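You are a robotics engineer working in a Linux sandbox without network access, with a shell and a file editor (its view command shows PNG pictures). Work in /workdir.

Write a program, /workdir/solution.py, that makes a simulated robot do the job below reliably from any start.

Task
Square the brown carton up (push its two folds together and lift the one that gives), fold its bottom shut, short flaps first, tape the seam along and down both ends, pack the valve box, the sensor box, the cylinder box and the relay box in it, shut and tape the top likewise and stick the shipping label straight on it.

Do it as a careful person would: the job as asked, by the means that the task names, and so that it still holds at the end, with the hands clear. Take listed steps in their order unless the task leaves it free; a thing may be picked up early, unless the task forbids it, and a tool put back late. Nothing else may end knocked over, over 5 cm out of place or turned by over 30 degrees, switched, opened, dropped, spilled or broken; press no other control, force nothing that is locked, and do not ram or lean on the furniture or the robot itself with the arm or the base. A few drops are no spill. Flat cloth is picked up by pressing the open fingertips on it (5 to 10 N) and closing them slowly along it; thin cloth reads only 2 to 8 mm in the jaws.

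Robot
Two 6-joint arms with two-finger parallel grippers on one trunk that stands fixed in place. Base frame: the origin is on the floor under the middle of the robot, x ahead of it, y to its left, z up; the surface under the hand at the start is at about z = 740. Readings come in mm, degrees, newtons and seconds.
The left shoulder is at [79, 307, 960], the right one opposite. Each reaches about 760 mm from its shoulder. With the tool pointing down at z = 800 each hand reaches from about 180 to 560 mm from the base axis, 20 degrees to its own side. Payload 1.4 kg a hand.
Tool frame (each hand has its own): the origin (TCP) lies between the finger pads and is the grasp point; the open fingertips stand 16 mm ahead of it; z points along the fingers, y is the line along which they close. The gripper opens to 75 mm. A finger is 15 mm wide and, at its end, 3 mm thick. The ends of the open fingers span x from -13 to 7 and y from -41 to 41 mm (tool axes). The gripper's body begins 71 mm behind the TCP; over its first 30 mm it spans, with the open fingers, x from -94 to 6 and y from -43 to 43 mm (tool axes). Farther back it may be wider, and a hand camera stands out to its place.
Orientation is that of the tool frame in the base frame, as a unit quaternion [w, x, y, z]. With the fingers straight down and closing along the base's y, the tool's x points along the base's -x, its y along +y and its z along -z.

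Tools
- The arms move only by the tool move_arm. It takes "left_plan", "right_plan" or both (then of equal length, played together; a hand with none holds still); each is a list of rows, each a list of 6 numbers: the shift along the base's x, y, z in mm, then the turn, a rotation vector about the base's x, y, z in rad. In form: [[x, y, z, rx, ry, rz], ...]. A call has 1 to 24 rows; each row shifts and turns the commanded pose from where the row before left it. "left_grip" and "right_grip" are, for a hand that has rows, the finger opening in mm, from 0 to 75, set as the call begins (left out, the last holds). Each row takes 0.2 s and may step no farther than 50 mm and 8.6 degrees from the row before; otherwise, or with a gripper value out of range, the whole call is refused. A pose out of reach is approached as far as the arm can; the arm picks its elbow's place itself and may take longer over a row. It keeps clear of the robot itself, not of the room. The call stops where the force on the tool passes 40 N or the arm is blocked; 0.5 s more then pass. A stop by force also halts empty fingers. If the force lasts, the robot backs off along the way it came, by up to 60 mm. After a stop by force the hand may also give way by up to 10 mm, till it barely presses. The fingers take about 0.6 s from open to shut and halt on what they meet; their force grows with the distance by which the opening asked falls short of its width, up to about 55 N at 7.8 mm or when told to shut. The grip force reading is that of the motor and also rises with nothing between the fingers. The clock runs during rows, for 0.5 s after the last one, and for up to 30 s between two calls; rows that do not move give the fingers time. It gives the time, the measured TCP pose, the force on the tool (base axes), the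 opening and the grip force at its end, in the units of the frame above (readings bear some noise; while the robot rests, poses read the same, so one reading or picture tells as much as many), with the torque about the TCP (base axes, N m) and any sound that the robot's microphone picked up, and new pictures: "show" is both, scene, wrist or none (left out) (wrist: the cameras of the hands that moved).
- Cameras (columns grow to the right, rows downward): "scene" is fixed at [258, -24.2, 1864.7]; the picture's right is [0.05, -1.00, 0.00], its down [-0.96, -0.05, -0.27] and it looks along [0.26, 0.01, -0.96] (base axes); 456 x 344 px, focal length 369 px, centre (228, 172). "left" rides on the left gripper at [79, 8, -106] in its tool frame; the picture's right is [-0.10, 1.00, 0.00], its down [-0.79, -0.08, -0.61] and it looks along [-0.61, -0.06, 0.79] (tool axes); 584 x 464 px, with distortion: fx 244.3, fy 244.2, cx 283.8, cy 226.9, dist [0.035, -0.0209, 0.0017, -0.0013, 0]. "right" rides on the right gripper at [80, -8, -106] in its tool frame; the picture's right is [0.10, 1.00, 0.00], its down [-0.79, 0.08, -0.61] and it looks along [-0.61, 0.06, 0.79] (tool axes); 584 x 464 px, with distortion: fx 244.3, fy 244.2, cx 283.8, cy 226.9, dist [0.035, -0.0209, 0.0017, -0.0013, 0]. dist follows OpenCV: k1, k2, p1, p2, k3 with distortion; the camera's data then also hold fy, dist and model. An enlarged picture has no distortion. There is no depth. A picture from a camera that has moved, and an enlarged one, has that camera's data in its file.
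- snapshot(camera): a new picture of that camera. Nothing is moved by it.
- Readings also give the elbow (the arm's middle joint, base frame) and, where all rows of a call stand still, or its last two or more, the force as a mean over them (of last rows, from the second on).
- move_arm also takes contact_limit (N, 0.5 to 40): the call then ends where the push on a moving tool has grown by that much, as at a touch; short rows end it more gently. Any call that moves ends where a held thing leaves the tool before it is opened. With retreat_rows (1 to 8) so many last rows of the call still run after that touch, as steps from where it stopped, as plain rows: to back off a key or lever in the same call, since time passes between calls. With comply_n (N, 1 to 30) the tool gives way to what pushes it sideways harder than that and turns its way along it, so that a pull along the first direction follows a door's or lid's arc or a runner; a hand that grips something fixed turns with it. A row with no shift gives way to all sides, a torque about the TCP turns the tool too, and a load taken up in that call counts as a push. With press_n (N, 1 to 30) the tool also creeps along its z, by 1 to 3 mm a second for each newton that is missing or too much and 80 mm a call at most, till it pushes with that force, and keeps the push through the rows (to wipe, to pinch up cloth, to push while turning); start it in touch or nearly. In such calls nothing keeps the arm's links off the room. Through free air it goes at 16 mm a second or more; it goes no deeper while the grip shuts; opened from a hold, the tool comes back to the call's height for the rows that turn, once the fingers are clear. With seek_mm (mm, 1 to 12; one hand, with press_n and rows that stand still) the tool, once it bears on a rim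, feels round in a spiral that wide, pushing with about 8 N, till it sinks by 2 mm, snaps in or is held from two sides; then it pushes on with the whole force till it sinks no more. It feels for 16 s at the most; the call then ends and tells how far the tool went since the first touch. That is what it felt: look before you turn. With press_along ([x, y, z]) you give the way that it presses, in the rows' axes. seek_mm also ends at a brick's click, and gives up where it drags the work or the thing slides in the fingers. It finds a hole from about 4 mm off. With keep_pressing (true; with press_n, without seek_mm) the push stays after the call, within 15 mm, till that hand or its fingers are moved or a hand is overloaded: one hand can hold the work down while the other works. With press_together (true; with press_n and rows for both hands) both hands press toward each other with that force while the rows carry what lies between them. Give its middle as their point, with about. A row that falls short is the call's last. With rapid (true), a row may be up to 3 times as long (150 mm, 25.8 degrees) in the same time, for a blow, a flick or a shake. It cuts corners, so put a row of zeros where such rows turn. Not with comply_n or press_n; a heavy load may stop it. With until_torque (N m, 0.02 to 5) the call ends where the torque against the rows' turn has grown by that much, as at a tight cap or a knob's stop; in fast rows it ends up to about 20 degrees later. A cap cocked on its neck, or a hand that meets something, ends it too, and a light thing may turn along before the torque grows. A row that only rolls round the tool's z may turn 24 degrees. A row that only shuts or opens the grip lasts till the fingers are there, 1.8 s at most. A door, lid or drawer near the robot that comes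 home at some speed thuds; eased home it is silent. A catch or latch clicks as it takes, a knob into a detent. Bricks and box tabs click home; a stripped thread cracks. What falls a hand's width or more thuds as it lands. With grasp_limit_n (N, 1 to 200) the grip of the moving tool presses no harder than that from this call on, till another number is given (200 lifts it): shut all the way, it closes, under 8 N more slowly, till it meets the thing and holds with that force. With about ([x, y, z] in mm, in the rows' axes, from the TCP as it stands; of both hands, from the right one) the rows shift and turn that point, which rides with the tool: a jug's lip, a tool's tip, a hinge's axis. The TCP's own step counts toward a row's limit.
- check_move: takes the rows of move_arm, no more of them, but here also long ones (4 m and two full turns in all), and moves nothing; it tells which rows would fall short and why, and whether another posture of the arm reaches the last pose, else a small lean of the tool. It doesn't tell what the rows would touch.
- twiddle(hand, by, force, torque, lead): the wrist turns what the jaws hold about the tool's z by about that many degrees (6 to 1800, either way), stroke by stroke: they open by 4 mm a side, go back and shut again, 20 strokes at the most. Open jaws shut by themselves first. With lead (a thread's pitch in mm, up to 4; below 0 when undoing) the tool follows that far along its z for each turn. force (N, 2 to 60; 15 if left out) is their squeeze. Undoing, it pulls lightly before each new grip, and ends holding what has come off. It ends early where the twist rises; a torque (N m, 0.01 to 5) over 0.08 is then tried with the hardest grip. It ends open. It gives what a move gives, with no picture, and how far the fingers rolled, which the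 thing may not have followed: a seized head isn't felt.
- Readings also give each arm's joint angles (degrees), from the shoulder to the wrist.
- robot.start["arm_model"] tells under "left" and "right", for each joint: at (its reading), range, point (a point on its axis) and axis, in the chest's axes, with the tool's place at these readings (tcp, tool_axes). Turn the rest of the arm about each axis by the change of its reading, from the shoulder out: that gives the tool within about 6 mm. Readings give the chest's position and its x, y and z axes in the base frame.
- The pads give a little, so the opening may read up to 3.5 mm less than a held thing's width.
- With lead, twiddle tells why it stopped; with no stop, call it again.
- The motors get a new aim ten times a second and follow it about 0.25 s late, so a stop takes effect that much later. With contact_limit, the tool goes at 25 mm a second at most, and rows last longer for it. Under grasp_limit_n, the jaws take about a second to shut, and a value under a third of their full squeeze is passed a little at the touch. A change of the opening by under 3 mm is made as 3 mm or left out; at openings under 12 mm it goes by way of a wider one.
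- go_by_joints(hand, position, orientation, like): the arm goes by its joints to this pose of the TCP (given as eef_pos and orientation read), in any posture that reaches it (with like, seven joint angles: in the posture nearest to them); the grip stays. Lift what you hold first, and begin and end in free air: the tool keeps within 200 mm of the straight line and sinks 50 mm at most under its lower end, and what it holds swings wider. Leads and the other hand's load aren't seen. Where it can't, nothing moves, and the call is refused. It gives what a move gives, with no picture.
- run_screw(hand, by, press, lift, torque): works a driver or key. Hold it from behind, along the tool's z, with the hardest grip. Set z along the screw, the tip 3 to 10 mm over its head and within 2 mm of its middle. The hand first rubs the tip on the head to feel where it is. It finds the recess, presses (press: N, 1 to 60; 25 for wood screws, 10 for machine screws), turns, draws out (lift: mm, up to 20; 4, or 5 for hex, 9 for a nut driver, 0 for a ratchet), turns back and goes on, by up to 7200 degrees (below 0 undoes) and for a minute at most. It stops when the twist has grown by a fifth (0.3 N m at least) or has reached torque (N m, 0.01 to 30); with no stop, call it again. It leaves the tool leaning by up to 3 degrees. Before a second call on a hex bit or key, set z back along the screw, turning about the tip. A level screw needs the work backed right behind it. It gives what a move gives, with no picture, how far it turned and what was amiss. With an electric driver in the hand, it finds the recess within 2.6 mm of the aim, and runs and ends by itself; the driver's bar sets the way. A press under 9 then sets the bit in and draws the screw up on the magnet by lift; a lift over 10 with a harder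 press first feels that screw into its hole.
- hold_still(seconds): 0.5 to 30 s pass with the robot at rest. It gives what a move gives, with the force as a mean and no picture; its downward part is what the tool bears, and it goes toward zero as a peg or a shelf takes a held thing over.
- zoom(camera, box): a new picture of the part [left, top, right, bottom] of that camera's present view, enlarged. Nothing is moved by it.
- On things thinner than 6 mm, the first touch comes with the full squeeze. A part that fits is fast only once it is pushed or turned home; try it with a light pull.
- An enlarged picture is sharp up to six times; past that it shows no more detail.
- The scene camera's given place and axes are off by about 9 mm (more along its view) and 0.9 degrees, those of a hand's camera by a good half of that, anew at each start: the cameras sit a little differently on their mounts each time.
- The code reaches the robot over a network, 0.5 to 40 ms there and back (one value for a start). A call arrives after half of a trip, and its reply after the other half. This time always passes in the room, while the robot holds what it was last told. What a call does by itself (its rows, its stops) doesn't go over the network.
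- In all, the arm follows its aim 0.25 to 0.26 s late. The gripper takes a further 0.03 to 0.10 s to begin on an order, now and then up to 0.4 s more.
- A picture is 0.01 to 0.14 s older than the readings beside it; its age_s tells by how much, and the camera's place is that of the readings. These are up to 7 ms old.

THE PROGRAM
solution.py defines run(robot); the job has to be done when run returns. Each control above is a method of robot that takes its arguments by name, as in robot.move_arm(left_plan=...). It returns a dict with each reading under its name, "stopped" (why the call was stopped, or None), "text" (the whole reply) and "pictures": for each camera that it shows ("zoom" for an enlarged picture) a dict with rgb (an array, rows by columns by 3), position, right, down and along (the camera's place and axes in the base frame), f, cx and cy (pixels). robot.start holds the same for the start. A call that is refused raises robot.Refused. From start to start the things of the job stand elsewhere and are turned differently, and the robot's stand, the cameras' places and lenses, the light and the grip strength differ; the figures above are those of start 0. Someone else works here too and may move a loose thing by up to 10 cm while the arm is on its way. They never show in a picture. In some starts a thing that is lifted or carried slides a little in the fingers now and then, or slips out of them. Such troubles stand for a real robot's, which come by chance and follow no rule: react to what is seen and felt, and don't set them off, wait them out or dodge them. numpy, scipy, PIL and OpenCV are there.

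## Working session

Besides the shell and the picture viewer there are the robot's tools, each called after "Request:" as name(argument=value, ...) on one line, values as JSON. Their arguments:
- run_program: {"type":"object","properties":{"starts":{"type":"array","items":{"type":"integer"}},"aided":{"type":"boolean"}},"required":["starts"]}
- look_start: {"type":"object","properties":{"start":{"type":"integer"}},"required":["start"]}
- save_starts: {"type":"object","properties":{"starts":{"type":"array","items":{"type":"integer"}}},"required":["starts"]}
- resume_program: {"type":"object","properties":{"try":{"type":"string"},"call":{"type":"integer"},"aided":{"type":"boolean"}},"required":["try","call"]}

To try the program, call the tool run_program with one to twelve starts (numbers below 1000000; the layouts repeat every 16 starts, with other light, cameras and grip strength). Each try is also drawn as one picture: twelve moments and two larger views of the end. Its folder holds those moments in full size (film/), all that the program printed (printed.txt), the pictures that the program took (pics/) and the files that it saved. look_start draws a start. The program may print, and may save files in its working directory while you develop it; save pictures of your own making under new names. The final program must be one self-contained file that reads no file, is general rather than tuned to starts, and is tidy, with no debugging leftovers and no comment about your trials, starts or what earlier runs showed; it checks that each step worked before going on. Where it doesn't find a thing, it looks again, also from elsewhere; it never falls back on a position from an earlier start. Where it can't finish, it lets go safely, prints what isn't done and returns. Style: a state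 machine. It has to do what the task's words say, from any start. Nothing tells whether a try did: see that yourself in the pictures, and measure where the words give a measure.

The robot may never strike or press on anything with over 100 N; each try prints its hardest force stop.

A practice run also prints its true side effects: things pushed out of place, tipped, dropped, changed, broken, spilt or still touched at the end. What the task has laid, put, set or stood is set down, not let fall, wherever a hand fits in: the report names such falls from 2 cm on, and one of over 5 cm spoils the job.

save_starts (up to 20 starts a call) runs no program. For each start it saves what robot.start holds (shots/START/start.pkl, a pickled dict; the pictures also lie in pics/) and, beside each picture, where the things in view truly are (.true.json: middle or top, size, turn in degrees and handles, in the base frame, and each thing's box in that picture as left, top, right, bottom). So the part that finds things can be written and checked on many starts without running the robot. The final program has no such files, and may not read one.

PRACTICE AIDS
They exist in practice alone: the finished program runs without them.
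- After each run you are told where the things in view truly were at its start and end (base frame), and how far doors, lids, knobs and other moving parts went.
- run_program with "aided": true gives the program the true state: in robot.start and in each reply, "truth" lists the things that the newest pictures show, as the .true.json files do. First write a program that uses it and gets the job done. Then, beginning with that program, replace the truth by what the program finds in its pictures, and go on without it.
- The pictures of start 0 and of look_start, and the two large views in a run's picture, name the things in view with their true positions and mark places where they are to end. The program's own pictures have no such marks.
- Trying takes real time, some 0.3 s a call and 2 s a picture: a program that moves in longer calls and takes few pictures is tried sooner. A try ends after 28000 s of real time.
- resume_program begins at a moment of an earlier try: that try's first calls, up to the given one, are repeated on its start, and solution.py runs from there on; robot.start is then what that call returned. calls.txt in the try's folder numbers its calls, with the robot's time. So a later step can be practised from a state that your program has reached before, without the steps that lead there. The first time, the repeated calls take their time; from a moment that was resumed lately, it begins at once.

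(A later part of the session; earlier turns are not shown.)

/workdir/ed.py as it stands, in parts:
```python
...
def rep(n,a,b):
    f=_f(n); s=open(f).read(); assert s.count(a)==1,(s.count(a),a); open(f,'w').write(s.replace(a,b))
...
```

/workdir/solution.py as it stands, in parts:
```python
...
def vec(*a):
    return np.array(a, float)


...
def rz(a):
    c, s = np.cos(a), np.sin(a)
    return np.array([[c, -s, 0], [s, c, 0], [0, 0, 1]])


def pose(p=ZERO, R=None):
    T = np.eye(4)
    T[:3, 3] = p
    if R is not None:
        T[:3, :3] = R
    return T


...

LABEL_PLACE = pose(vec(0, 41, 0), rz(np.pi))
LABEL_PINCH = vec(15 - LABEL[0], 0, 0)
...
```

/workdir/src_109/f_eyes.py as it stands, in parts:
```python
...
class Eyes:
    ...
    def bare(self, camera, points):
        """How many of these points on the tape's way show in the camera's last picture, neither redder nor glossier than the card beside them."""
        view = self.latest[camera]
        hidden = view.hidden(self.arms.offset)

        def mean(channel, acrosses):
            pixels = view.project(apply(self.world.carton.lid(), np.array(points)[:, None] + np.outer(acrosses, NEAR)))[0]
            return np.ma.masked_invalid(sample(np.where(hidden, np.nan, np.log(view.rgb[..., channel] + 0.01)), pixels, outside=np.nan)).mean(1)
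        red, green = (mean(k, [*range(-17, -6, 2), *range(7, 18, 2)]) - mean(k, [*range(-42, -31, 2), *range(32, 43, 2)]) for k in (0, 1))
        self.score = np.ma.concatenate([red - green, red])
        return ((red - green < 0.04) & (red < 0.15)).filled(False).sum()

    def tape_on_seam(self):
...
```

View /workdir/v/a.png

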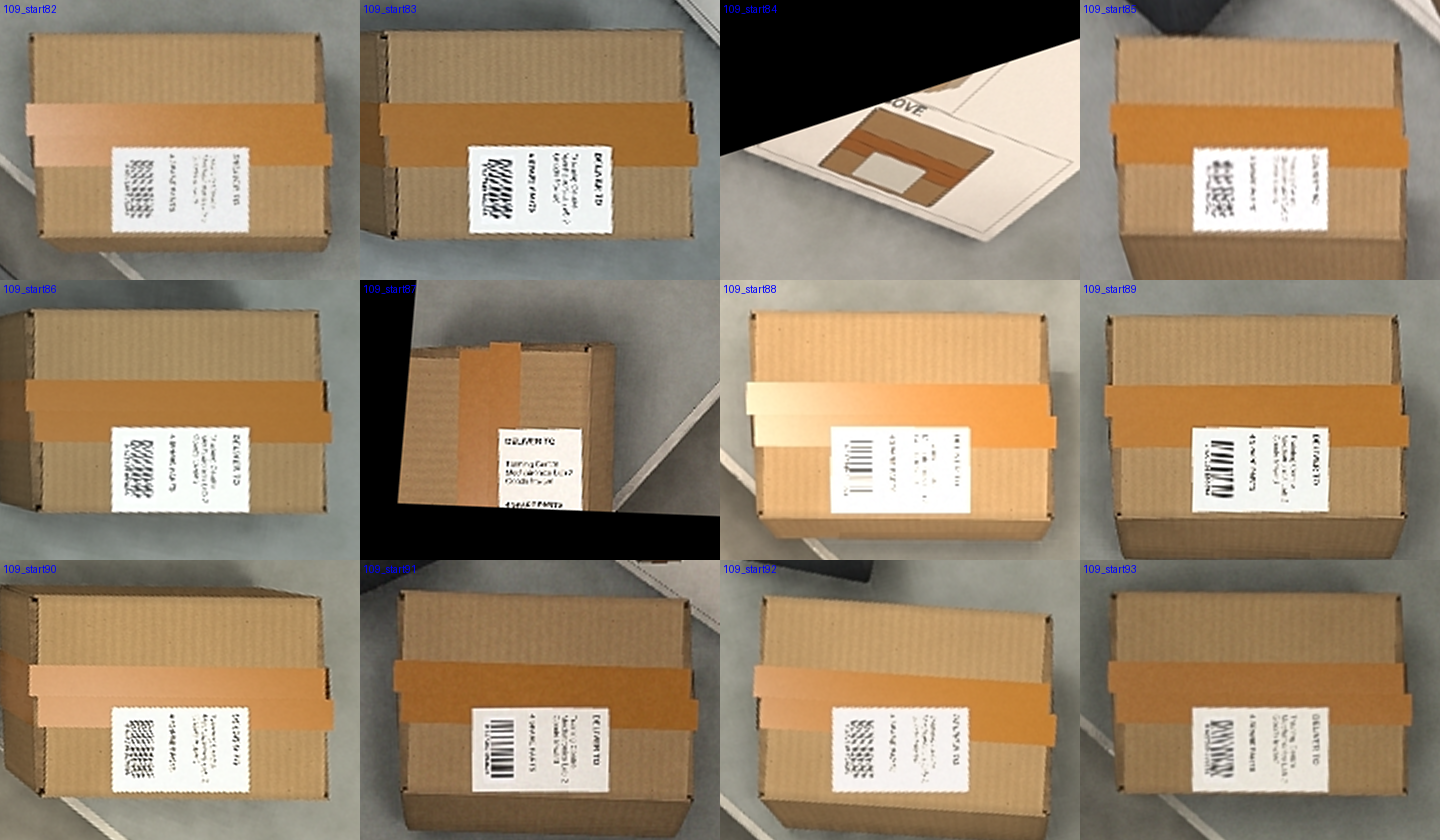

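```bash
cd /workdir && cat > e.py <<'E'
from ed import *
rep('f','''        red, green = (mean(k, [*range(-17, -6, 2), *range(7, 18, 2)]) - mean(k, [*range(-42, -31, 2), *range(32, 43, 2)]) for k in (0, 1))
        self.score = np.ma.concatenate([red - green, red])
        return ((red - green < 0.04) & (red < 0.15)).filled(False).sum()
''','''        strip, beside = [*range(-17, -6, 2), *range(7, 18, 2)], [*range(-42, -31, 2), *range(32, 43, 2)]
        red, green, blue = (mean(channel, strip) - mean(channel, beside) for channel in range(3))
        self.score = np.ma.concatenate([red - green, np.maximum(red, blue)])
        return ((red - green < 0.04) & (red < 0.15) & (blue < 0.13)).filled(False).sum()
''')
rep('e','LABEL_PLACE = pose(vec(0, 41, 0), rz(np.pi))','LABEL_PLACE = pose(vec(0, 37, 0), rz(np.pi))')
E
./py e.py && cp stub.py solution.py; grep -n "def loosen" -A32 src/f_eyes.py; grep -n "    def look" -A45 src/f_eyes.py
```

```text
224:    def loosen(self, thing):
225-        """Allows for the thing having slid on the table or in the fingers."""
226-        if thing.hand:
227-            R, spread = thing.grasp[:3, :3], vec(4, 0.7, 4, *rad([thing.flop, 4, 1]))
228-        else:
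229-            thing.T = thing.at_rest()
230-            R, spread = thing.T[:3, :3], vec(15, 15, 0.8, *rad([0.5, 0.5, 8]))
231-        A = block_diag(R.T * spread[:3], R.T * spread[3:], np.diag(thing.play()))
232-        self.doubt(thing.name, A @ A.T)
233-
234-    # ---- taking pictures
235-
236-    def view(self, camera, picture):
237-        return View(camera, picture, self.arms, self.world, self.greys)
238-
239-    def scene_view(self, things):
240-        """The whole scene, or the part round these things enlarged."""
241-        if not things:
242-            self.overview = self.view("scene", self.robot.snapshot(camera="scene")["pictures"]["scene"])
243-            return self.overview
244-        size = vec(*self.overview.light.shape[::-1])
245-        pixels, depths = self.overview.project(np.array([thing.p for thing in things]))
246-        half = size * min(((np.ptp(pixels, axis=0) + 500 * self.overview.f / depths.mean()) / size).max(), 1) / 2
247-        middle = np.clip((pixels.min(0) + pixels.max(0)) / 2, half, size - half)
248-        reply = self.robot.zoom(camera="scene", box=[round(x) for x in (*(middle - half), *(middle + half))])
249-        return self.view("scene", reply["pictures"]["zoom"])
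250-
251-    def hand_view(self, hand):
252-        return self.view(hand, self.robot.snapshot(camera=hand)["pictures"][hand])
253-
254-    def shade(self, hand, T):
255-        """The share of the table that the arm would hide from the scene camera with its hand there."""
256-        eye, balls = self.mount["scene"][:3, 3], arm_balls(hand, ik(hand, T)[0], 75)
394:    def look(self, things, hands=(), everywhere=False):
395-        """Looks with the scene camera and these hands' cameras; gives those of the things that it does not find."""
396-        if hands:
397-            self.arms.wait()
398-        self.place([self.overview])
399-        views = [self.scene_view(() if everywhere else things), *map(self.hand_view, hands)]
400-        self.place(views)
401-        self.latest = {view.camera: view for view in views}
402-        for hand in SIDE:
403-            slot = self.slot[hand + " arm"]
404-            self.cov[slot, slot] += np.diag(vec(*rad([0.1, 0.1, 0.1, 0.3, 0.3, 0.3]), 0.3, 0.3, 0.3) ** 2)
405-        missing = [thing for thing in things if thing.T is None and not self.search(thing, views, np.inf)]
406-        found, searched, reach = [thing for thing in things if thing not in missing], set(), np.inf if everywhere else 160
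407-        for thing in found:
408-            self.loosen(thing)
409-        self.fit(views, self.world.known(), keep=False)
410-        for thing in [thing for thing in found if self.agreement[thing] < 0.82 or thing.dropped and not thing.hand]:
411-            self.reconsider(thing, views, reach)
412-        while refuted := self.fit(views + self.unused, [thing for thing in self.world.known() if thing not in missing]):
413-            for thing in refuted:
414-                if thing.hand or thing in searched or not self.search(thing, views, reach):
415-                    missing.append(thing)
416-                searched.add(thing)
417-                self.loosen(thing)
418-        self.unused = []
419-        return [thing for thing in things if thing in missing]
420-
421-    def find_table(self):
422-        """Finds the bright rim at the table's near and left edges, and the board at its back."""
423-        view, world = self.scene_view(()), self.world
424-        self.place([view])
425-
426-        def edge(lines, inward):
427-            across = (sample(view.light, view.project(lines + d * inward)[0], outside=np.nan) for d in (-8, 1, 5, 9, 20, 35))
428-            outside, *rim, inside, farther = across
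429-            ridge, top = np.clip(np.max(rim, axis=0) - np.maximum(outside, inside), 0, 0.2), np.minimum(inside, farther)
430-            return lines[np.nan_to_num(ridge * (top > 0.75) * np.clip(top - outside, 0.15, 0.5)).mean(1).argmax(), 0]
431-        world.near = edge(np.array([[[x, y, TABLE] for y in range(-650, 190, 10)] for x in range(160, 420, 3)]), AHEAD)[0]
432-        world.left = edge(np.array([[[world.near + x, y, TABLE] for x in range(20, 400, 10)] for y in range(170, 450, 3)]), -LEFTWARD)[1]
433-        world.board.T = None
434-        return self.search(world.board, [view], np.inf)
435-
436-    def share(self, camera, colour, points):
437-        """How much of that colour these points (in the frame of the carton's lid) show in the camera's last picture."""
438-        view = self.latest[camera]
439-        flaps = [block for block in self.world.carton.blocks() for wall in SHORT if block[0] == f"carton {wall} flap {TOP}"]
```

Request:
run_program(starts=[88,92], aided=true)

```text
start 88: the program ran to its end; ended at 947 s after 636 calls; force stops 0; side effects: none; picture: runs/110_start88/film.png
truly, at the start (base frame, mm): brown carton middle [520.0, -205.0, 742.0], turned -90.0 degrees; valve box middle [675.0, 183.0, 758.0], turned -8.0 degrees; brown carton inside top [475.0, -205.0, 818.0], turned -90.0 degrees; sensor box middle [573.0, -12.0, 754.0], turned -66.0 degrees; cylinder box middle [459.0, 126.0, 756.0], turned 84.0 degrees; relay box middle [384.0, -9.0, 757.0], turned -151.0 degrees; shipping label middle [665.0, 10.0, 815.0], turned -90.0 degrees; brown carton left bottom flap middle [435.0, -170.0, 748.0], turned to 0.0 degrees (shut 90.0, open 0.0); brown carton front bottom flap middle [431.0,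 -205.0, 742.0], turned to 0.0 degrees (shut 90.0, open 0.0); brown carton back bottom flap middle [431.0, -355.0, 751.0], turned to 0.0 degrees (shut 90.0, open 0.0); brown carton left wall middle [520.0, -170.0, 748.0], turned to 2.0 degrees (shut 90.0, open 0.0); brown carton back wall middle [520.0, -355.0, 751.0], turned to 178.0 degrees (shut 90.0, open 0.0); brown carton left top flap middle [605.0, -170.0, 748.0], turned to 0.0 degrees (shut 90.0, open 0.0); brown carton front top flap middle [609.0, -205.0, 742.0], turned to 0.0 degrees (shut 90.0, open 0.0); brown carton back top flap middle [609.0, -355.0, 751.0], turned to 0.0 degrees (shut 90.0, open 0.0)
truly, at the end (base frame, mm): brown carton middle [498.0, -105.0, 792.0], turned -48.0 degrees; shipping label middle [417.0, -186.0, 845.0], turned -137.0 degrees
truly, parts that move: brown carton left bottom flap turns from 90 (shut) to 0 (open) degrees: 0 at the start, 0 to 172 on the way, 89.7 at the end; brown carton front bottom flap turns from 90 (shut) to 0 (open) degrees: 0 at the start, -1.9 to 90.5 on the way, 90 at the end; brown carton back bottom flap turns from 90 (shut) to 0 (open) degrees: 0 at the start, -10 to 90.8 on the way, 90 at the end; brown carton left wall turns from 90 (shut) to 0 (open) degrees: 2 at the start, 2 to 135 on the way, 87.4 at the end; brown carton back wall turns from 90 (shut) to 0 (open) degrees: 178 at the start, 45 to 178 on the way, 92.6 at the end; brown carton left top flap turns from 90 (shut) to 0 (open) degrees: 0 at the start, 0 to 172 on the way, 98.4 at the end; brown carton front top flap turns from 90 (shut) to 0 (open) degrees: 0 at the start, -0.6 to 90.5 on the way, 90.5 at the end; brown carton back top flap turns from 90 (shut) to 0 (open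) degrees: 0 at the start, -1 to 90.6 on the way, 90.4 at the end
slide: the arm was stopped (stopped in row 3 (left hand): the held thing left the tool; the commanded pose is now the measured one)
pack: the arm was stopped (stopped in row 3 (right hand): the held thing left the tool; the commanded pose is now the measured one)
pack: the arm was stopped (stopped in row 3 (left hand): the held thing left the tool; the commanded pose is now the measured one)
all done

start 92: the program ran to its end; ended at 572 s after 388 calls; force stops 0; side effects: none; picture: runs/110_start92/film.png
truly, at the start (base frame, mm): valve box middle [367.0, -83.0, 758.0], turned 2.0 degrees; brown carton inside top [493.0, -249.0, 818.0], turned -103.0 degrees; sensor box middle [655.0, 177.0, 754.0], turned -132.0 degrees; cylinder box middle [367.0, 45.0, 756.0], turned 129.0 degrees; relay box middle [461.0, 177.0, 757.0], turned 39.0 degrees; shipping label middle [497.0, -13.0, 815.0], turned -59.0 degrees; brown carton front bottom flap middle [450.0, -239.0, 742.0], turned to 0.0 degrees (shut 90.0, open 0.0); brown carton left bottom flap middle [462.0, -206.0, 748.0], turned to 0.0 degrees (shut 90.0, open 0.0); brown carton back bottom flap middle [415.0, -385.0, 751.0], turned to 0.0 degrees (shut 90.0, open 0.0); brown carton right bottom flap middle [411.0, -420.0, 744.0], turned to -0.0 degrees (shut 90.0, open 0.0); label feeder middle [524.0, 3.0, 777.0], turned -59.0 degrees; brown carton left wall middle [545.0, -225.0, 748.0], turned to 2.0 degrees (shut 90.0, open 0.0); brown carton back wall middle [502.0, -405.0, 751.0], turned to 178.0 degrees (shut 90.0, open 0.0); brown carton left top flap middle [627.0, -245.0, 748.0], turned to 0.0 degrees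 (shut 90.0, open 0.0); brown carton front top flap middle [623.0, -280.0, 742.0], turned to 0.0 degrees (shut 90.0, open 0.0); brown carton back top flap middle [588.0, -426.0, 751.0], turned to 0.0 degrees (shut 90.0, open 0.0)
truly, at the end (base frame, mm): brown carton middle [383.0, -229.0, 866.0], turned -47.0 degrees; valve box middle [332.0, 139.0, 758.0], turned 31.0 degrees; sensor box middle [655.0, 177.0, 754.0], turned -132.0 degrees; cylinder box middle [336.0, 49.0, 756.0], turned 29.0 degrees; relay box middle [461.0, 177.0, 757.0], turned 39.0 degrees; shipping label middle [497.0, -13.0, 815.0], turned -59.0 degrees; brown carton left wall middle [366.0, -97.0, 866.0], turned to 87.4 degrees (shut 90.0, open 0.0); brown carton right wall middle [518.0, -261.0, 866.0], turned to 87.4 degrees (shut 90.0, open 0.0); brown carton left top flap middle [366.0, -97.0, 782.0], turned to -0.0 degrees (shut 90.0, open 0.0); brown carton right bottom flap middle [493.0, -232.0, 910.0], turned to 95.3 degrees (shut 90.0, open 0.0); brown carton left bottom flap middle [391.0, -126.0, 908.0], turned to 98.5 degrees (shut 90.0, open 0.0); brown carton right top flap middle [518.0, -261.0, 782.0], turned to -0.0 degrees (shut 90.0, open 0.0); brown carton front bottom flap middle [406.0, -208.0, 940.0], turned to 53.3 degrees (shut 90.0, open 0.0); brown carton back wall middle [501.0, -129.0, 866.0], turned to 92.6 degrees (shut 90.0, open 0.0); brown carton back bottom flap middle [478.0, -150.0, 940.0], turned to 53.2 degrees (shut 90.0, open 0.0); brown carton front top flap middle [384.0, -228.0, 778.0], turned to 0.9 degrees (shut 90.0, open 0.0)
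truly, parts that move: brown carton front bottom flap turns from 90 (shut) to 0 (open) degrees: 0 at the start, -0.1 to 90.5 on the way, 53.3 at the end; brown carton left bottom flap turns from 90 (shut) to 0 (open) degrees: 0 at the start, 0 to 172 on the way, 98.5 at the end; brown carton back bottom flap turns from 90 (shut) to 0 (open) degrees: 0 at the start, -9.7 to 90.5 on the way, 53.2 at the end; brown carton right bottom flap turns from 90 (shut) to 0 (open) degrees: -0 at the start, -0 to 172 on the way, 95.3 at the end; brown carton left wall turns from 90 (shut) to 0 (open) degrees: 2 at the start, 2 to 135 on the way, 87.4 at the end; brown carton back wall turns from 90 (shut) to 0 (open) degrees: 178 at the start, 45 to 178 on the way, 92.6 at the end; brown carton left top flap turns from 90 (shut) to 0 (open) degrees: 0 at the start, 0 to 0 on the way, -0 at the end; brown carton front top flap turns from 90 (shut) to 0 (open) degrees: 0 at the start, -1.4 to 3.1 on the way, 0.9 at the end
tape: the tape gun has slid in the fingers
tape: no tape came off the roll
tape: no tape came off the roll
tape: no tape came off the roll
```

```bash
cd /workdir && cp cand_109.py solution.py; awk '/== \[.*fetch_gun/{f=1} f' runs/110_start92/log.txt | cut -c1-210 | head -130
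```

```text
== [155] fetch_gun t236 wall256 pics34
   [156] approach t239 R lag[-2.  2. -1.] F[-0. -0.  1.] g0.0  | (420,-205,866) y129 roll-180 sq87 lb92 rb96 fb47 bb47
   [157] approach t240 R lag[-4.  4. -2.] F[-0.  0.  0.] g56.2  
   [160] look r cpu0.4 tape gun (514,-646,769) y10 err [-5.3 -0.2  0.1] [-0.1  0.  -0.3] 172/194;
   [161] take t244 R lag[-0.  0. -1.] F[-0.  0.  0.] g56.2  | (420,-205,866) y129 roll-180 sq87 lb92 rb96 fb45 bb48
   [162] grip t245 R lag[-0.  0.  3.] F[-1.  0.  1.] g21.8  
   [163] take t246 R lag[ -9.   2. -14.] F[-0. -0. -3.] g21.8  roller goal[-494.   81. -105.] true[-497.   82. -146.] 
== [163] tape t246 wall265 pics36
   [164] approach t250 L lag[1. 3. 0.] F[0. 0. 0.] g0.0  | (420,-205,866) y129 roll-180 sq87 lb99 rb96 fb46 bb48
   [165] approach t251 L lag[-0.  5.  0.] F[0. 0. 0.] g59.5  
      refuted tape gun 20/102
   [168] look l cpu0.6 carton (420,-204,867) y128 roll-180 sq87 lb92 rb96 fb45 bb47 err [-0.4  0.9  0.7] [ 0.1  0.1 -0.9] 429/482;
   [169] hold_flaps_shut t254 L lag[ 7. -7. 15.] F[ 0. -0. -4.] g59.8  | (420,-205,866) y128 roll180 sq87 lb99 rb96 fb66 bb69
   [170] hold_flaps_shut t255 L lag[ 7. -5.  5.] F[  4.  -4. -17.] g29.2  | (419,-205,866) y128 roll-180 sq87 lb99 rb96 fb90 bb90
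   [173] tape t266 R lag[1. 0. 6.] F[0. 0. 0.] g21.8  roller goal[-151.    0.  -58.] true[-147.  -59.  -56.] | (419,-205,866) y128 roll180 sq87 lb99 rb96 fb90 bb90
      reconsider tape gun 0.74 same 
   [177] look lr cpu5.1 carton (418,-204,866) y128 roll-180 sq87 lb92 rb96 fb91 bb91 err [-1.4  1.2  0.2] [-0.2  0.2 -0.6] 393/398; tape gun (565,-358,995) y60 err [-4.5 -2.5  1.3] [-0.6  0.4 -0.1] 102/132;
!! tape: the tape gun has slid in the fingers
   [178] back_off t274 L lag[-4.  5. -8.] F[-0.  0. -1.] g29.8 R lag[ 0. -0.  1.] F[-0. -0. -0.] g21.8  roller goal[-148.  -58.  -54.] true[-143.  -63.  -56.] | (421,-209,866) y128 roll-180 sq87 lb99 rb96 fb88 
   [179] back_off t275 L lag[-0.  1.  1.] F[ 0. -0.  0.] g29.8  | (422,-210,866) y128 roll180 sq87 lb99 rb96 fb53 bb53
   [185] look lr cpu0.6 carton (421,-208,868) y127 roll-180 sq86 lb92 rb97 fb90 bb93 err [-0.9  2.1  1.6] [-0.2  0.2 -1.2] 393/457;
   [186] park t281 L lag[1. 1. 1.] F[-0.  0. -1.] g29.8  
      reconsider tape gun 0.78 same 
   [189] look r cpu3.3 tape gun (567,-355,995) y60 err [-2.9 -0.4  2. ] [ 0.4 -0.1  0.1] 99/126;
   [191] set_down t296 R lag[-0.  3. -4.] F[0. 0. 0.] g21.8  roller goal[-501.   77. -106.] true[-501.   85. -108.] | (422,-210,866) y129 roll180 sq87 lb92 rb96 fb90 bb92
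   [192] set_down t298 R lag[ 1.  2. -5.] F[ 1. -0. -5.] g21.8  roller goal[-501.   77. -153.] true[-500.   84. -150.] 
   [193] set_down t299 R lag[ 1.  2. -2.] F[ 1.  0. -4.] g21.8  roller goal[-502.   79. -148.] true[-498.   83. -149.] 
   [194] let_go t300 R lag[ 1.  2. -2.] F[ 1.  0. -0.] g41.8  
   [195] set_down t301 R lag[ 2. -1.  1.] F[ 0. -0. -0.] g41.8  
   [196] park t304 R lag[ 0. -2.  1.] F[ 0. -0.  1.] g41.8  | (423,-211,866) y129 roll-180 sq86 lb92 rb97 fb53 bb92
   [199] look  cpu0.3 tape gun (513,-647,769) y17 err ? 88/90; valve box (334,143,758) y29 err [ 2.1  4.5 -0. ] [ 0.   0.  -1.8] 52/52; sensor box (659,179,754) y49 err [ 4.3  1.8 -0. ] [0.  0.1 1. ] 44/44; cyl
   [200] look  cpu0.2 carton (422,-208,867) y128 roll-180 sq86 lb92 rb97 fb89 bb92 err [-1.1  2.9  0.7] [-0.2 -0.1 -0.9] 342/343;
   [201] approach t309 L lag[-1. -2.  1.] F[-1.  0.  1.] g29.8 R lag[-1.  0. -0.] F[-1. -0.  1.] g0.0  | (422,-210,866) y128 roll180 sq87 lb99 rb96 fb53 bb53
   [202] approach t310 L lag[-0. -2.  2.] F[-1.  0.  1.] g49.8  
   [206] look lr cpu0.6 carton (421,-208,867) y128 roll-180 sq87 lb91 rb98 fb89 bb91 err [-0.9  1.3  0.8] [-0.   0.2 -0.4] 380/420;
   [207] carry t313 L lag[ 1.  3. -3.] F[ 4. -4.  0.] g49.8 R lag[ 0. -1.  0.] F[-5.  5. -0.] g0.0  | (425,-207,866) y131 roll180 sq88 lb99 rb96 fb53 bb53
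   [208] carry t316 L lag[-0. -4.  3.] F[-1.  1.  1.] g49.8 R lag[ 0.  1. -1.] F[ 0.  0. -0.] g0.0  | (433,-190,866) y132 roll-180 sq87 lb99 rb96 fb53 bb53
   [212] look lr cpu0.6 carton (433,-190,867) y131 roll-180 sq87 lb91 rb98 fb89 bb90 lt-2 err [0.  0.7 0.7] [ 0.1  0.2 -0.5] 403/440;
== [212] tape t317 wall362 pics54
== [212] fetch_gun t317 wall362 pics54
   [213] approach t321 L lag[-1.  1. -2.] F[-0.  1. -4.] g49.8 R lag[-2.  4. -1.] F[-0.  0.  0.] g0.0  | (433,-190,866) y132 roll-180 sq87 lb91 rb96 fb89 bb90 lt-2
   [214] approach t322 R lag[-2.  4. -1.] F[-0.  0. -0.] g56.5  
   [217] look r cpu0.4 tape gun (513,-648,769) y17 err [-5.1 -1.1 -0. ] [-0.  -0.1  0.1] 174/193;
   [218] take t325 R lag[-0. -0.  0.] F[ 0. -0. -0.] g56.5  | (433,-191,866) y132 roll180 sq87 lb91 rb99 fb89 bb90 lt-2
   [219] grip t326 R lag[ 1. -2.  4.] F[-0.  0.  0.] g21.8  
   [220] take t328 R lag[-2. -1.  6.] F[ 0. -1. -0.] g21.8  roller goal[-501.  134. -105.] true[-503.  133. -109.] 
== [220] tape t328 wall371 pics56
   [221] approach t331 L lag[-2. -0.  1.] F[-1.  1.  1.] g49.8  | (433,-190,866) y132 roll180 sq87 lb99 rb96 fb53 bb53
   [222] approach t332 L lag[-3.  2. -1.] F[-1.  1.  1.] g59.8  
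   [225] look l cpu0.4 carton (433,-190,867) y131 roll-180 sq87 lb91 rb99 fb92 bb93 err [0.3 0.8 0.5] [ 0.1  0.1 -0.8] 379/418;
   [226] hold_flaps_shut t336 L lag[ 2.  8. -2.] F[  2.  -1. -15.] g30.0  | (439,-185,866) y131 roll-180 sq88 lb99 rb96 fb78 bb59
   [229] tape t346 R lag[-2. -0.  3.] F[-1. -0. -0.] g21.8  roller goal[-151.   -0.  -58.] true[-146.   12.  -63.] | (440,-185,866) y131 roll-180 sq88 lb99 rb96 fb79 bb59
      reconsider tape gun 0.80 same 
   [233] look lr cpu5.0 carton (440,-184,867) y130 roll-180 sq88 lb91 rb100 fb87 bb92 lt-2 err [0.7 0.7 0.5] [ 0.1 -0.  -1.1] 292/345; tape gun (568,-353,991) y125 err [-1.9 -1.8  0.5] [-0.1 -0.8  0. ] 122/152;
   [234] tape t353 R lag[ 2. -2. -2.] F[ 0.  0. -1.] g21.8  roller goal[-151.   -0.  -58.] true[-149.    1.  -56.] | (440,-185,866) y131 roll-180 sq88 lb99 rb96 fb79 bb59 lt-2
   [235] !move_arm: heard: rip
   [235] tape t358 R lag[-10.  29.  19.] F[-1.  2. -4.] g21.8  roller goal[-93.   0.  12.] true[-128.   12.   -6.] | (440,-184,866) y131 roll-180 sq88 lb99 rb96 fb79 bb59 lt-2
!! tape: no tape came off the roll
   [236] back_off t359 L lag[-4.  4. -8.] F[-1.  1. -0.] g29.8 R lag[-1.  2.  1.] F[-1.  0.  0.] g21.8  roller goal[-122.   11.   -6.] true[-128.   11.   -8.] | (439,-186,866) y131 roll-180 sq88 lb99 rb96 fb76 
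   [237] back_off t361 L lag[-2. -1.  3.] F[-1.  1.  1.] g29.8  | (438,-186,866) y130 roll-180 sq88 lb99 rb96 fb53 bb53 lt-2
   [243] look lr cpu0.6 carton (437,-183,868) y130 roll180 sq89 lb91 rb100 fb84 bb90 lt-2 err [-1.   2.6  1.4] [-0.  -0.1 -0.7] 232/265;
   [244] park t367 L lag[ 0.  0. -2.] F[ 0.  1. -2.] g29.8  | (438,-186,866) y130 roll180 sq88 lb99 rb96 fb53 bb53 lt-2
   [247] look r cpu0.4 tape gun (541,-317,1055) y-96 err [-2.3 -1.1  0. ] [ 0.2  0.4 -0.1] 59/64;
   [248] !move_arm: heard: snap
   [249] set_down t380 R lag[ 4. -0.  2.] F[ 0.  1. -0.] g21.8  roller goal[-506.  126. -106.] true[-503.  130. -112.] | (438,-186,866) y130 roll180 sq88 lb90 rb100 fb83 bb90 lt-2
   [250] set_down t381 R lag[ 2.  0. -3.] F[ 0.  0. -5.] g21.8  roller goal[-506.  126. -153.] true[-505.  128. -149.] 
   [251] set_down t382 R lag[ 1.  2. -3.] F[ 0.  0. -5.] g21.8  roller goal[-505.  128. -151.] true[-505.  129. -150.] 
   [252] let_go t383 R lag[ 3. -1. -0.] F[ 0.  0. -1.] g41.8  
   [253] set_down t384 R lag[-0. -1.  4.] F[-0. -0.  1.] g41.8  
   [254] park t387 R lag[-0.  1.  2.] F[ 0. -0.  0.] g41.8  | ?
   [257] look  cpu0.3 tape gun (513,-648,769) y16 err ? 88/90; valve box (334,143,758) y30 err [ 2.2  4.5 -0. ] [ 0.   0.  -1.5] 52/52; sensor box (660,179,754) y49 err [ 4.7  2.1 -0. ] [0.  0.1 0.9] 44/44; cyl
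   [258] look  cpu0.3 carton (438,-184,867) y130 roll180 sq87 lb90 rb100 fb81 bb90 err ? 340/340;
   [259] approach t392 L lag[ 2. -1.  1.] F[ 2. -1. -0.] g29.8 R lag[-1.  1. -1.] F[-1.  0.  0.] g0.0  | (438,-186,866) y130 roll180 sq88 lb99 rb96 fb53 bb53
   [260] approach t393 L lag[ 2. -1. -0.] F[ 2. -1. -1.] g49.8  
   [264] look lr cpu0.6 carton (438,-185,867) y130 roll-180 sq88 lb90 rb100 fb81 bb89 bt2 err [-0.6  0.6  0.7] [-0.   0.1 -0.6] 379/410;
   [265] carry t396 L lag[ 1.  3. -3.] F[ 5. -6. -1.] g49.8 R lag[ 1. -2.  3.] F[-5.  5.  0.] g0.0  | (440,-183,866) y132 roll180 sq88 lb99 rb96 fb53 bb53 bt2
   [266] carry t399 L lag[ 0. -2.  2.] F[-0.  0.  0.] g49.8 R lag[ 0.  0. -1.] F[ 1.  0. -0.] g0.0  | (439,-183,866) y132 roll-180 sq87 lb99 rb95 fb53 bb53 bt2
   [270] look lr cpu0.7 carton (439,-182,867) y132 roll-180 sq87 lb89 rb101 fb80 bb88 err [-0.1  0.5  0.5] [ 0.1  0.  -0.7] 419/456;
== [270] tape t400 wall475 pics74
== [270] fetch_gun t400 wall475 pics74
   [271] approach t404 L lag[-1. -0. -2.] F[-0.  0. -3.] g49.8 R lag[-2.  2. -1.] F[-0.  0. -0.] g0.0  | (439,-183,866) y132 roll180 sq87 lb89 rb101 fb80 bb88
   [272] approach t405 R lag[-1.  5. -1.] F[-0.  1. -0.] g55.5  
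   [275] look r cpu0.4 tape gun (513,-648,769) y16 err [-6.5 -1.2  0. ] [-0.  -0.1  0.2] 175/191;
   [276] take t408 R lag[ 1. -0.  1.] F[-0.  0.  0.] g55.5  | ?
   [277] grip t409 R lag[ 2. -1.  3.] F[-0.  0.  0.] g21.8  
   [278] take t411 R lag[-1.  0.  4.] F[ 0. -0.  1.] g21.8  
== [278] tape t411 wall486 pics76
   [279] approach t414 L lag[-1. -0. -2.] F[ 0. -1. -0.] g49.8  | (439,-183,866) y132 roll-180 sq87 lb99 rb95 fb53 bb53
   [280] approach t415 L lag[-1.  0. -2.] F[ 0. -1. -1.] g59.8  
   [283] look l cpu0.4 carton (439,-183,867) y132 roll-180 sq86 lb87 rb101 fb78 bb91 err [0.5 0.1 0.4] [ 0.  -0.2 -0.6] 375/414;
   [284] hold_flaps_shut t419 L lag[ 1.  5. -1.] F[  2.  -1. -15.] g30.0  | (445,-176,866) y131 roll-180 sq88 lb98 rb95 fb81 bb60
   [287] tape t429 R lag[-0. -0.  3.] F[-0. -0.  0.] g21.8  roller goal[-151.    0.  -58.] true[-147.    1.  -64.] | (446,-176,866) y131 roll-180 sq88 lb98 rb95 fb81 bb60
      reconsider tape gun 0.76 same 
   [291] look lr cpu6.1 carton (447,-176,867) y130 roll-180 sq87 lb87 rb102 fb85 bb93 err [0.4 0.2 0.7] [ 0.   0.1 -1.1] 298/354; tape gun (580,-341,989) y101 err [-1.2 -1.   0.2] [ 0.5 -0.5  0.1] 117/153;
   [292] tape t438 R lag[ 1.  0. -3.] F[-0.  0.  0.] g21.8  roller goal[-151.    0.  -58.] true[-150.    3.  -54.] 
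   [293] !move_arm: heard: rip
   [293] tape t442 R lag[-11.  28.  15.] F[-1.  2. -4.] g21.8  roller goal[-93.   0.  13.] true[-126.   11.   -1.] | (446,-176,866) y131 roll-180 sq88 lb98 rb95 fb81 bb61
!! tape: no tape came off the roll
   [294] back_off t443 L lag[ -5.   6. -10.] F[-1.  1. -1.] g29.8 R lag[-1.  2.  3.] F[-2. -0.  1.] g21.8  roller goal[-122.    9.   -3.] true[-126.   12.   -6.] | (446,-178,866) y131 roll-180 sq88 lb98 rb95 fb
   [295] back_off t445 L lag[-1. -0.  3.] F[-1.  1.  1.] g29.8  | (445,-177,866) y131 roll-180 sq88 lb98 rb95 fb53 bb53
   [301] look lr cpu0.6 carton (445,-176,868) y130 roll180 sq87 lb85 rb102 fb82 bb92 err [-0.1  1.2  1.4] [-0.  -0.2 -0.9] 221/259;
   [302] park t451 L lag[ 2.  1. -0.] F[ 0.  0. -0.] g29.8  
      reconsider tape gun 0.80 same 
   [305] look r cpu3.2 tape gun (553,-306,1058) y-62 err [ 2.   0.7 -0.5] [ 1.7 -1.1  0.5] 46/52;
   [306] !move_arm: heard: snap
   [308] set_down t469 R lag[-0.  1. -1.] F[ 0. -0.  0.] g21.8  roller goal[-507.  137. -106.] true[-507.  141.  -98.] | (444,-177,866) y131 roll180 sq87 lb84 rb102 fb79 bb92
   [309] set_down t471 R lag[ 2.  0. -0.] F[ 0.  0. -5.] g21.8  roller goal[-507.  137. -153.] true[-505.  141. -142.] 
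   [310] set_down t472 R lag[ 2.  1. -1.] F[ 0.  0. -5.] g21.8  roller goal[-506.  139. -153.] true[-505.  141. -143.] 
   [311] let_go t473 R lag[2. 1. 0.] F[ 0.  0. -1.] g41.8  
   [312] set_down t474 R lag[ 1. -0.  5.] F[ 0.  0. -0.] g41.8  
   [313] park t477 R lag[1. 0. 0.] F[0. 0. 0.] g41.8  | ?
   [316] look  cpu0.3 tape gun (512,-646,769) y17 err ? 88/91; valve box (334,143,758) y30 err [ 2.2  4.4 -0. ] [ 0.   0.  -1.5] 52/52; sensor box (660,179,754) y49 err [ 4.8  2.2 -0. ] [0. 0. 1.] 44/44; cylind
   [317] look  cpu0.3 carton (445,-176,867) y130 roll180 sq87 lb84 rb102 fb78 bb92 err ? 343/343;
   [318] approach t482 L lag[-0. -4.  3.] F[-1.  0.  0.] g29.8 R lag[-3.  1. -4.] F[ 0.  0. -0.] g0.0  | (445,-177,866) y131 roll180 sq87 lb98 rb95 fb53 bb53
   [319] approach t483 L lag[-0. -5.  3.] F[-1.  0. -0.] g49.8  
   [323] look lr cpu0.7 carton (444,-177,867) y130 roll180 sq88 lb83 rb102 fb77 bb91 bt2 err [-0.2  0.7  0.5] [ 0.   0.  -0.8] 382/417;
   [324] carry t486 L lag[ 1.  2. -2.] F[ 4. -5. -0.] g49.8 R lag[ 2. -2.  0.] F[-5.  5.  0.] g0.0  | (446,-174,866) y132 roll180 sq88 lb98 rb95 fb53 bb53 bt2
   [325] carry t489 L lag[ 0. -2.  4.] F[-0.  0.  0.] g49.8 R lag[0. 1. 0.] F[-0.  0.  0.] g0.0  | (441,-182,866) y133 roll180 sq87 lb98 rb95 fb53 bb53 bt2
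   [329] look lr cpu0.7 carton (441,-181,867) y132 roll-180 sq87 lb83 rb103 fb76 bb90 lt-3 err [-0.1  0.4  0.6] [ 0.1  0.2 -0.9] 429/471;
== [329] tape t490 wall603 pics94
== [329] fetch_gun t490 wall603 pics94
   [330] approach t494 L lag[-2. -1. -0.] F[-0. -0.  0.] g49.8 R lag[-1.  0. -2.] F[-0.  0.  0.] g0.0  | (441,-182,866) y133 roll180 sq87 lb83 rb103 fb76 bb90 lt-3
   [331] approach t495 R lag[-1.  2. -2.] F[-0.  0.  0.] g55.8  
   [334] look r cpu0.4 tape gun (511,-647,769) y17 err [-6.  -0.6  0. ] [ 0.1 -0.2 -0. ] 167/187;
   [335] take t498 R lag[ 1. -1.  0.] F[ 0. -0. -0.] g55.8  | ?
   [336] grip t499 R lag[ 1. -1.  1.] F[ 0. -0. -0.] g21.8  
   [337] take t500 R lag[-1. -1.  1.] F[-0. -0. -0.] g21.8  
== [337] tape t500 wall613 pics96
   [338] approach t504 L lag[0. 1. 1.] F[-0.  0.  0.] g49.8  | (441,-182,866) y133 roll180 sq87 lb98 rb95 fb53 bb53
   [339] approach t504 L lag[-0.  2.  0.] F[0. 0. 0.] g59.8  
```

View /workdir/runs/110_start92/film.png

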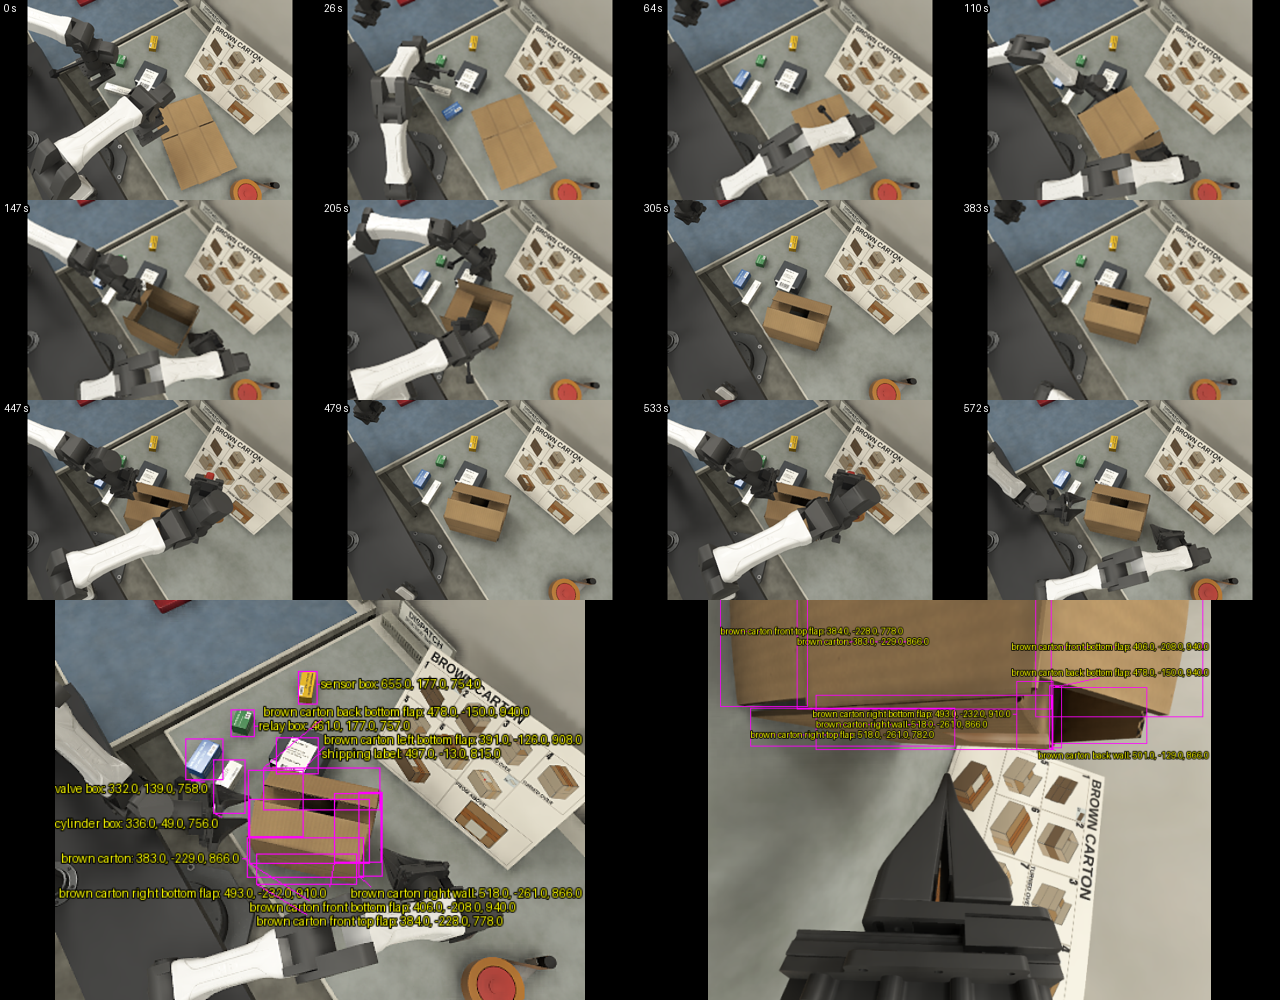

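```bash
cd /workdir && sed -n 1,68p src/g_job.py; sed -n 112,262p src/g_job.py
```

```text
from f_eyes import *
# ---------------------------------------------------------------- the job

PARKED = {"left": frame(vec(270, 400, 975), -UP, x=vec(-0.6, 0.8, 0)), "right": frame(vec(130, -600, 975), -UP, x=-AHEAD)}
LOOKOUTS = [(hand, frame(vec(400, y, 1000), toward(-UP, AHEAD, 25), x=-AHEAD)) for hand, y in (("right", -620), ("left", 200), ("right", -220))]
BOTH_REACH = ("hand-over", pose(vec(385, 0, TABLE)), vec(70, 65, 100))
LOOSE = ("carton", *BOXES)
STEPS = ["carton squared", "bottom shut", "bottom taped", "boxes packed", "top shut", "top taped", "label stuck on", "tape gun put back"]


def spots_around(x, y, yaw, xs, ys, yaws, height=0.0, per_degree=2.0):
    """Poses on a grid over the table, each led by its cost, the nearest to the one wished for first."""
    grid = sorted((np.hypot(a - x, b - y) + per_degree * abs(wrap(c - yaw, 360)), a, b, c) for a in xs for b in ys for c in yaws)
    return ((cost / 10, pose(vec(a, b, TABLE + height), rz(rad(c)))) for cost, a, b, c in grid)


def spots_near(T):
    """Poses that still count as that place, each led by its cost."""
    return [(abs(turn) / 2 + norm(shift) / 3, shifted(turned(T, rad(turn) * UP, T[:3, 3]), shift))
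            for turn in (0, 7, -7, 14, -14, 19) for shift in (ZERO, vec(-14, 10, 0), vec(-24, 16, 0))]


def first_spot(spots, good, purpose):
    """The good spot of least cost; to ease off from the room (mm) that is wished for costs as well."""
    graded = sorted(((cost + 2 * ease, T, ease) for cost, T in spots for ease in (0, 4, 8)), key=lambda spot: spot[0])
    spot = next((T for _, T, ease in graded if good(T, ease)), None)
    require(spot is not None, f"no room to {purpose}")
    return spot


class Skills:
    """What the states of the job share: getting to things, looking at them, taking them and setting them down."""

    def __init__(self, arms, world, eyes):
        self.arms, self.world, self.eyes = arms, world, eyes
        self.mover = Mover(arms, world)
        self.carton, self.gun, self.label = world.carton, world.gun, world.label
        self.taken_from, self.taken_with, self.chosen = {}, {}, None
        self.parked = {hand: self.parking(hand) for hand in SIDE}

    def parking(self, hand):
        """Where the idle hand waits: swung out as far as it must be for the scene camera to see the table."""
        poses = [turned(PARKED[hand], SIDE[hand] * rad(swing) * UP, NOMINAL_BASE[hand]) for swing in (0, 20, 40, 60)]
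        return min(poses, key=lambda T: max(self.eyes.shade(hand, T), 0.004))

    def go(self, goals, grip=None):
        """Takes these hands to their goals, and an idle one out of the way."""
        idle = {h: T for h, T in self.parked.items() if not self.world.held(h) and not self.arms.goal[h].force.any()}
        self.mover.travel({**idle, **goals}, grip)

    def park(self):
        self.go({})

    def seek(self, *things):
        """Looks for the things with the hands out of the way, then with the hands' cameras from elsewhere; gives the missing ones."""
        self.park()
        missing = self.eyes.look(things, everywhere=True)
        for hand, T in LOOKOUTS:
            unsure = [thing for thing in things if thing in missing or thing in self.world.boxes and self.eyes.agreement.get(thing, 0) < 0.78]
            if unsure and not self.world.held(hand) and self.mover.can(looking(hand, T), 10):
                self.go({hand: T}, {hand: 75})
                missing = self.eyes.look(unsure, [hand], everywhere=True)
        return missing

    def find(self, *things):
        missing = self.seek(*things)
        require(not missing, "cannot find the " + " and the ".join(thing.name for thing in missing))

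    def let_go(self, thing, spare):
        hand, thing.hand = thing.hand, None
        thing.T, thing.perch = self.arms.now(hand) @ thing.grasp, 0.0
        self.arms.weight[hand] = (0.0, ZERO)
        self.arms.play({hand: [self.arms.aim(hand)] * 2}, {hand: min(self.arms.opening(hand) + spare, 75)})

    def set_down(self, thing, spots):
        hand = thing.hand
        stroke = setting_down(thing, hand, inv(thing.grasp), spots)
        spot, = self.mover.choose(stroke)
        above, down, off = stroke.ways([spot])[hand]
        self.go({hand: above.pose})
        newtons, at = self.arms.weight[hand]
        self.arms.move({hand: [down, Push(down.pose, -(newtons + 1) * UP, at)]}, mm=14)
        self.arms.move({hand: Push(self.arms.now(hand), -newtons * UP, at)})
        self.let_go(thing, 20)
        thing.T = spot
        thing.borrowed = not thing.at_home
        self.arms.move({hand: off}, mm=22)

    def free_spots(self, thing, spots, zone=(), margin=18.0):
        """Those of the spots that lie on the table, clear of the other things and of the zone."""
        room = Room(self.world.blocks() + list(zone), ignore=(thing.name, "table"))
        shape = np.vstack([moved_balls(pose(lift * UP), thing.balls()) for lift in (0, 45)])
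        for cost, T in spots:
            if T[0, 3] > self.world.near + 35 and T[1, 3] < self.world.left - 30 and room.gap(moved_balls(T, shape)) > margin:
                yield cost, T

    def round_trips(self, thing, offers, spots):
        """Those of the (cost, hand, grip) that can both take the thing and set it down at one of the spots."""
        return [(cost, hand, grip) for cost, hand, grip in offers if self.mover.can(taking(thing, [(0, hand, grip)], 14), -4)
                and self.mover.can(setting_down(thing, hand, grip, spots), 8)]

    def relocate(self, thing, spots, hands=tuple(SIDE)):
        spots = list(itertools.islice(spots, 70))
        offers = self.round_trips(thing, [(cost, hand, grip) for hand in hands for cost, grip in grips(thing)], spots)
        if thing is self.gun and not offers:
            self.draw_gun_near()
        else:
            self.take(thing, offers)
            self.set_down(thing, spots)

    def draw_gun_near(self):
        require(norm(self.gun.p - BASE["right"]) > 560, "no clear way to move the tape gun")
        on, drawn, off = self.approach(drawing_near, self.gun)["right"][1:]
        self.arms.move({"right": on}, mm=14)
        self.arms.grip("right", 0, 9)
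        self.arms.move({"right": drawn}, mm=10)
        self.arms.grip("right", 56)
        self.arms.move({"right": off}, mm=18)
        self.gun.borrow()
        self.gun.T = drawn.pose @ inv(on.pose) @ self.gun.T
        self.find(self.gun)

    def lay_gun_flat(self):
        if self.mover.can(laying_flat(self.gun), -4):
            self.arms.move(piece(self.approach(laying_flat, self.gun), 1), mm=10)
            self.find(self.gun)
        else:
            self.draw_gun_near()

    def put_back(self, thing):
        """Sets a held thing down where it came from; failing that, on the nearest free spot that the hand reaches."""
        def reaches(spots, need):
            return self.mover.can(setting_down(thing, thing.hand, inv(thing.grasp), spots), need)
        place = self.taken_from[thing]
        spots = [(0, place), *self.free_spots(thing, spots_near(place), margin=2)]
        if not reaches(spots, -4):
            table = spots_around(*place[:2, 3], deg(heading(place[:3, 0])), range(300, 640, 30), range(-700, 340, 30), range(0, 360, 30), thing.height, 0.5)
            spots = list(itertools.islice((spot for spot in self.free_spots(thing, table) if reaches([spot], 8)), 5))
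        self.set_down(thing, spots)

    def back_off(self):
        """After a mishap: takes all force off the hands, lets go of what they pinch and draws them back."""
        arms = self.arms
        for hand in SIDE:
            arms.ease(hand)
        arms.play({hand: [arms.aim(hand)] for hand in SIDE})
        for hand in SIDE:
            thing, here = self.world.held(hand), arms.aim(hand)
            if thing and arms.opening(hand) < thing.width / 2:
                self.let_go(thing, 30)
                thing.dropped = True
            elif not thing and arms.pinching(hand):
                arms.grip(hand, min(arms.opening(hand) + 35, 75))
            for rise, back in ((60, 30), (30, 30), (30, 0), (0, 30)):
                T = shifted(here, rise * UP - back * here[:3, 2])
                if here[2, 3] < 970 and ik(hand, T)[1] > 0:
                    with contextlib.suppress(Trouble):
                        arms.move({hand: T}, mm=20)
                        break
            arms.line_up(hand)

    def empty_hands(self):
        """Sets what the hands hold down where it came from."""
        for thing in filter(None, map(self.world.held, SIDE)):
            if thing is not self.label:
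                self.eyes.look([thing], [thing.hand])
                self.put_back(thing)


class Job(Skills):
    """The state machine: each state is a method that does one step, checks it and returns the next state."""

    def __init__(self, arms, world, eyes):
        super().__init__(arms, world, eyes)
        self.state, self.end, self.step = self.survey, BOTTOM, None
        self.visits, self.mishaps = Counter(), Counter()
        self.done, self.packed, self.folded, self.creased = set(), [], set(), set()
        self.flat_spot = self.open_spot = self.standing_spot = self.taping_spot = self.packing_spot = None
        self.spot = None  # where the squared carton ought to stand by now

    def run(self):
        shaken = False
        while self.state:
            step = self.step = (self.state.__name__, self.end, len(self.packed))
            self.visits[step] += 1
            try:
                if shaken:
                    self.recover()
                    shaken = False
                if self.visits[step] > 10 or self.mishaps[step] > 4:
                    break
                self.state = self.state()
            except (Trouble, self.arms.robot.Refused) as trouble:
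                print(f"{step[0]}: {trouble}")
                self.mishaps[step] += 1
                shaken = True
                if self.mishaps[step] > 6:
                    break
        self.finish()

    def finish(self):
        """Leaves the hands empty and clear, and tells what is not done."""
        for tidy_up in (self.back_off, self.empty_hands, self.park) if self.state else ():
            with contextlib.suppress(Trouble, self.arms.robot.Refused):
                tidy_up()
        missing = [step for step in STEPS if step not in self.done]
        print("not done: " + ", ".join(missing) if missing else "all done")

    def recover(self):
        """Frees the hands, finds everything afresh and puts the work place in order."""
        self.back_off()
        if self.flat_spot is not None:
            self.eyes.look([self.carton], SIDE, everywhere=True)
        self.park()
        self.empty_hands()
        self.park()
        for hand in SIDE:
            self.arms.line_up(hand)
        if self.flat_spot is not None:
```

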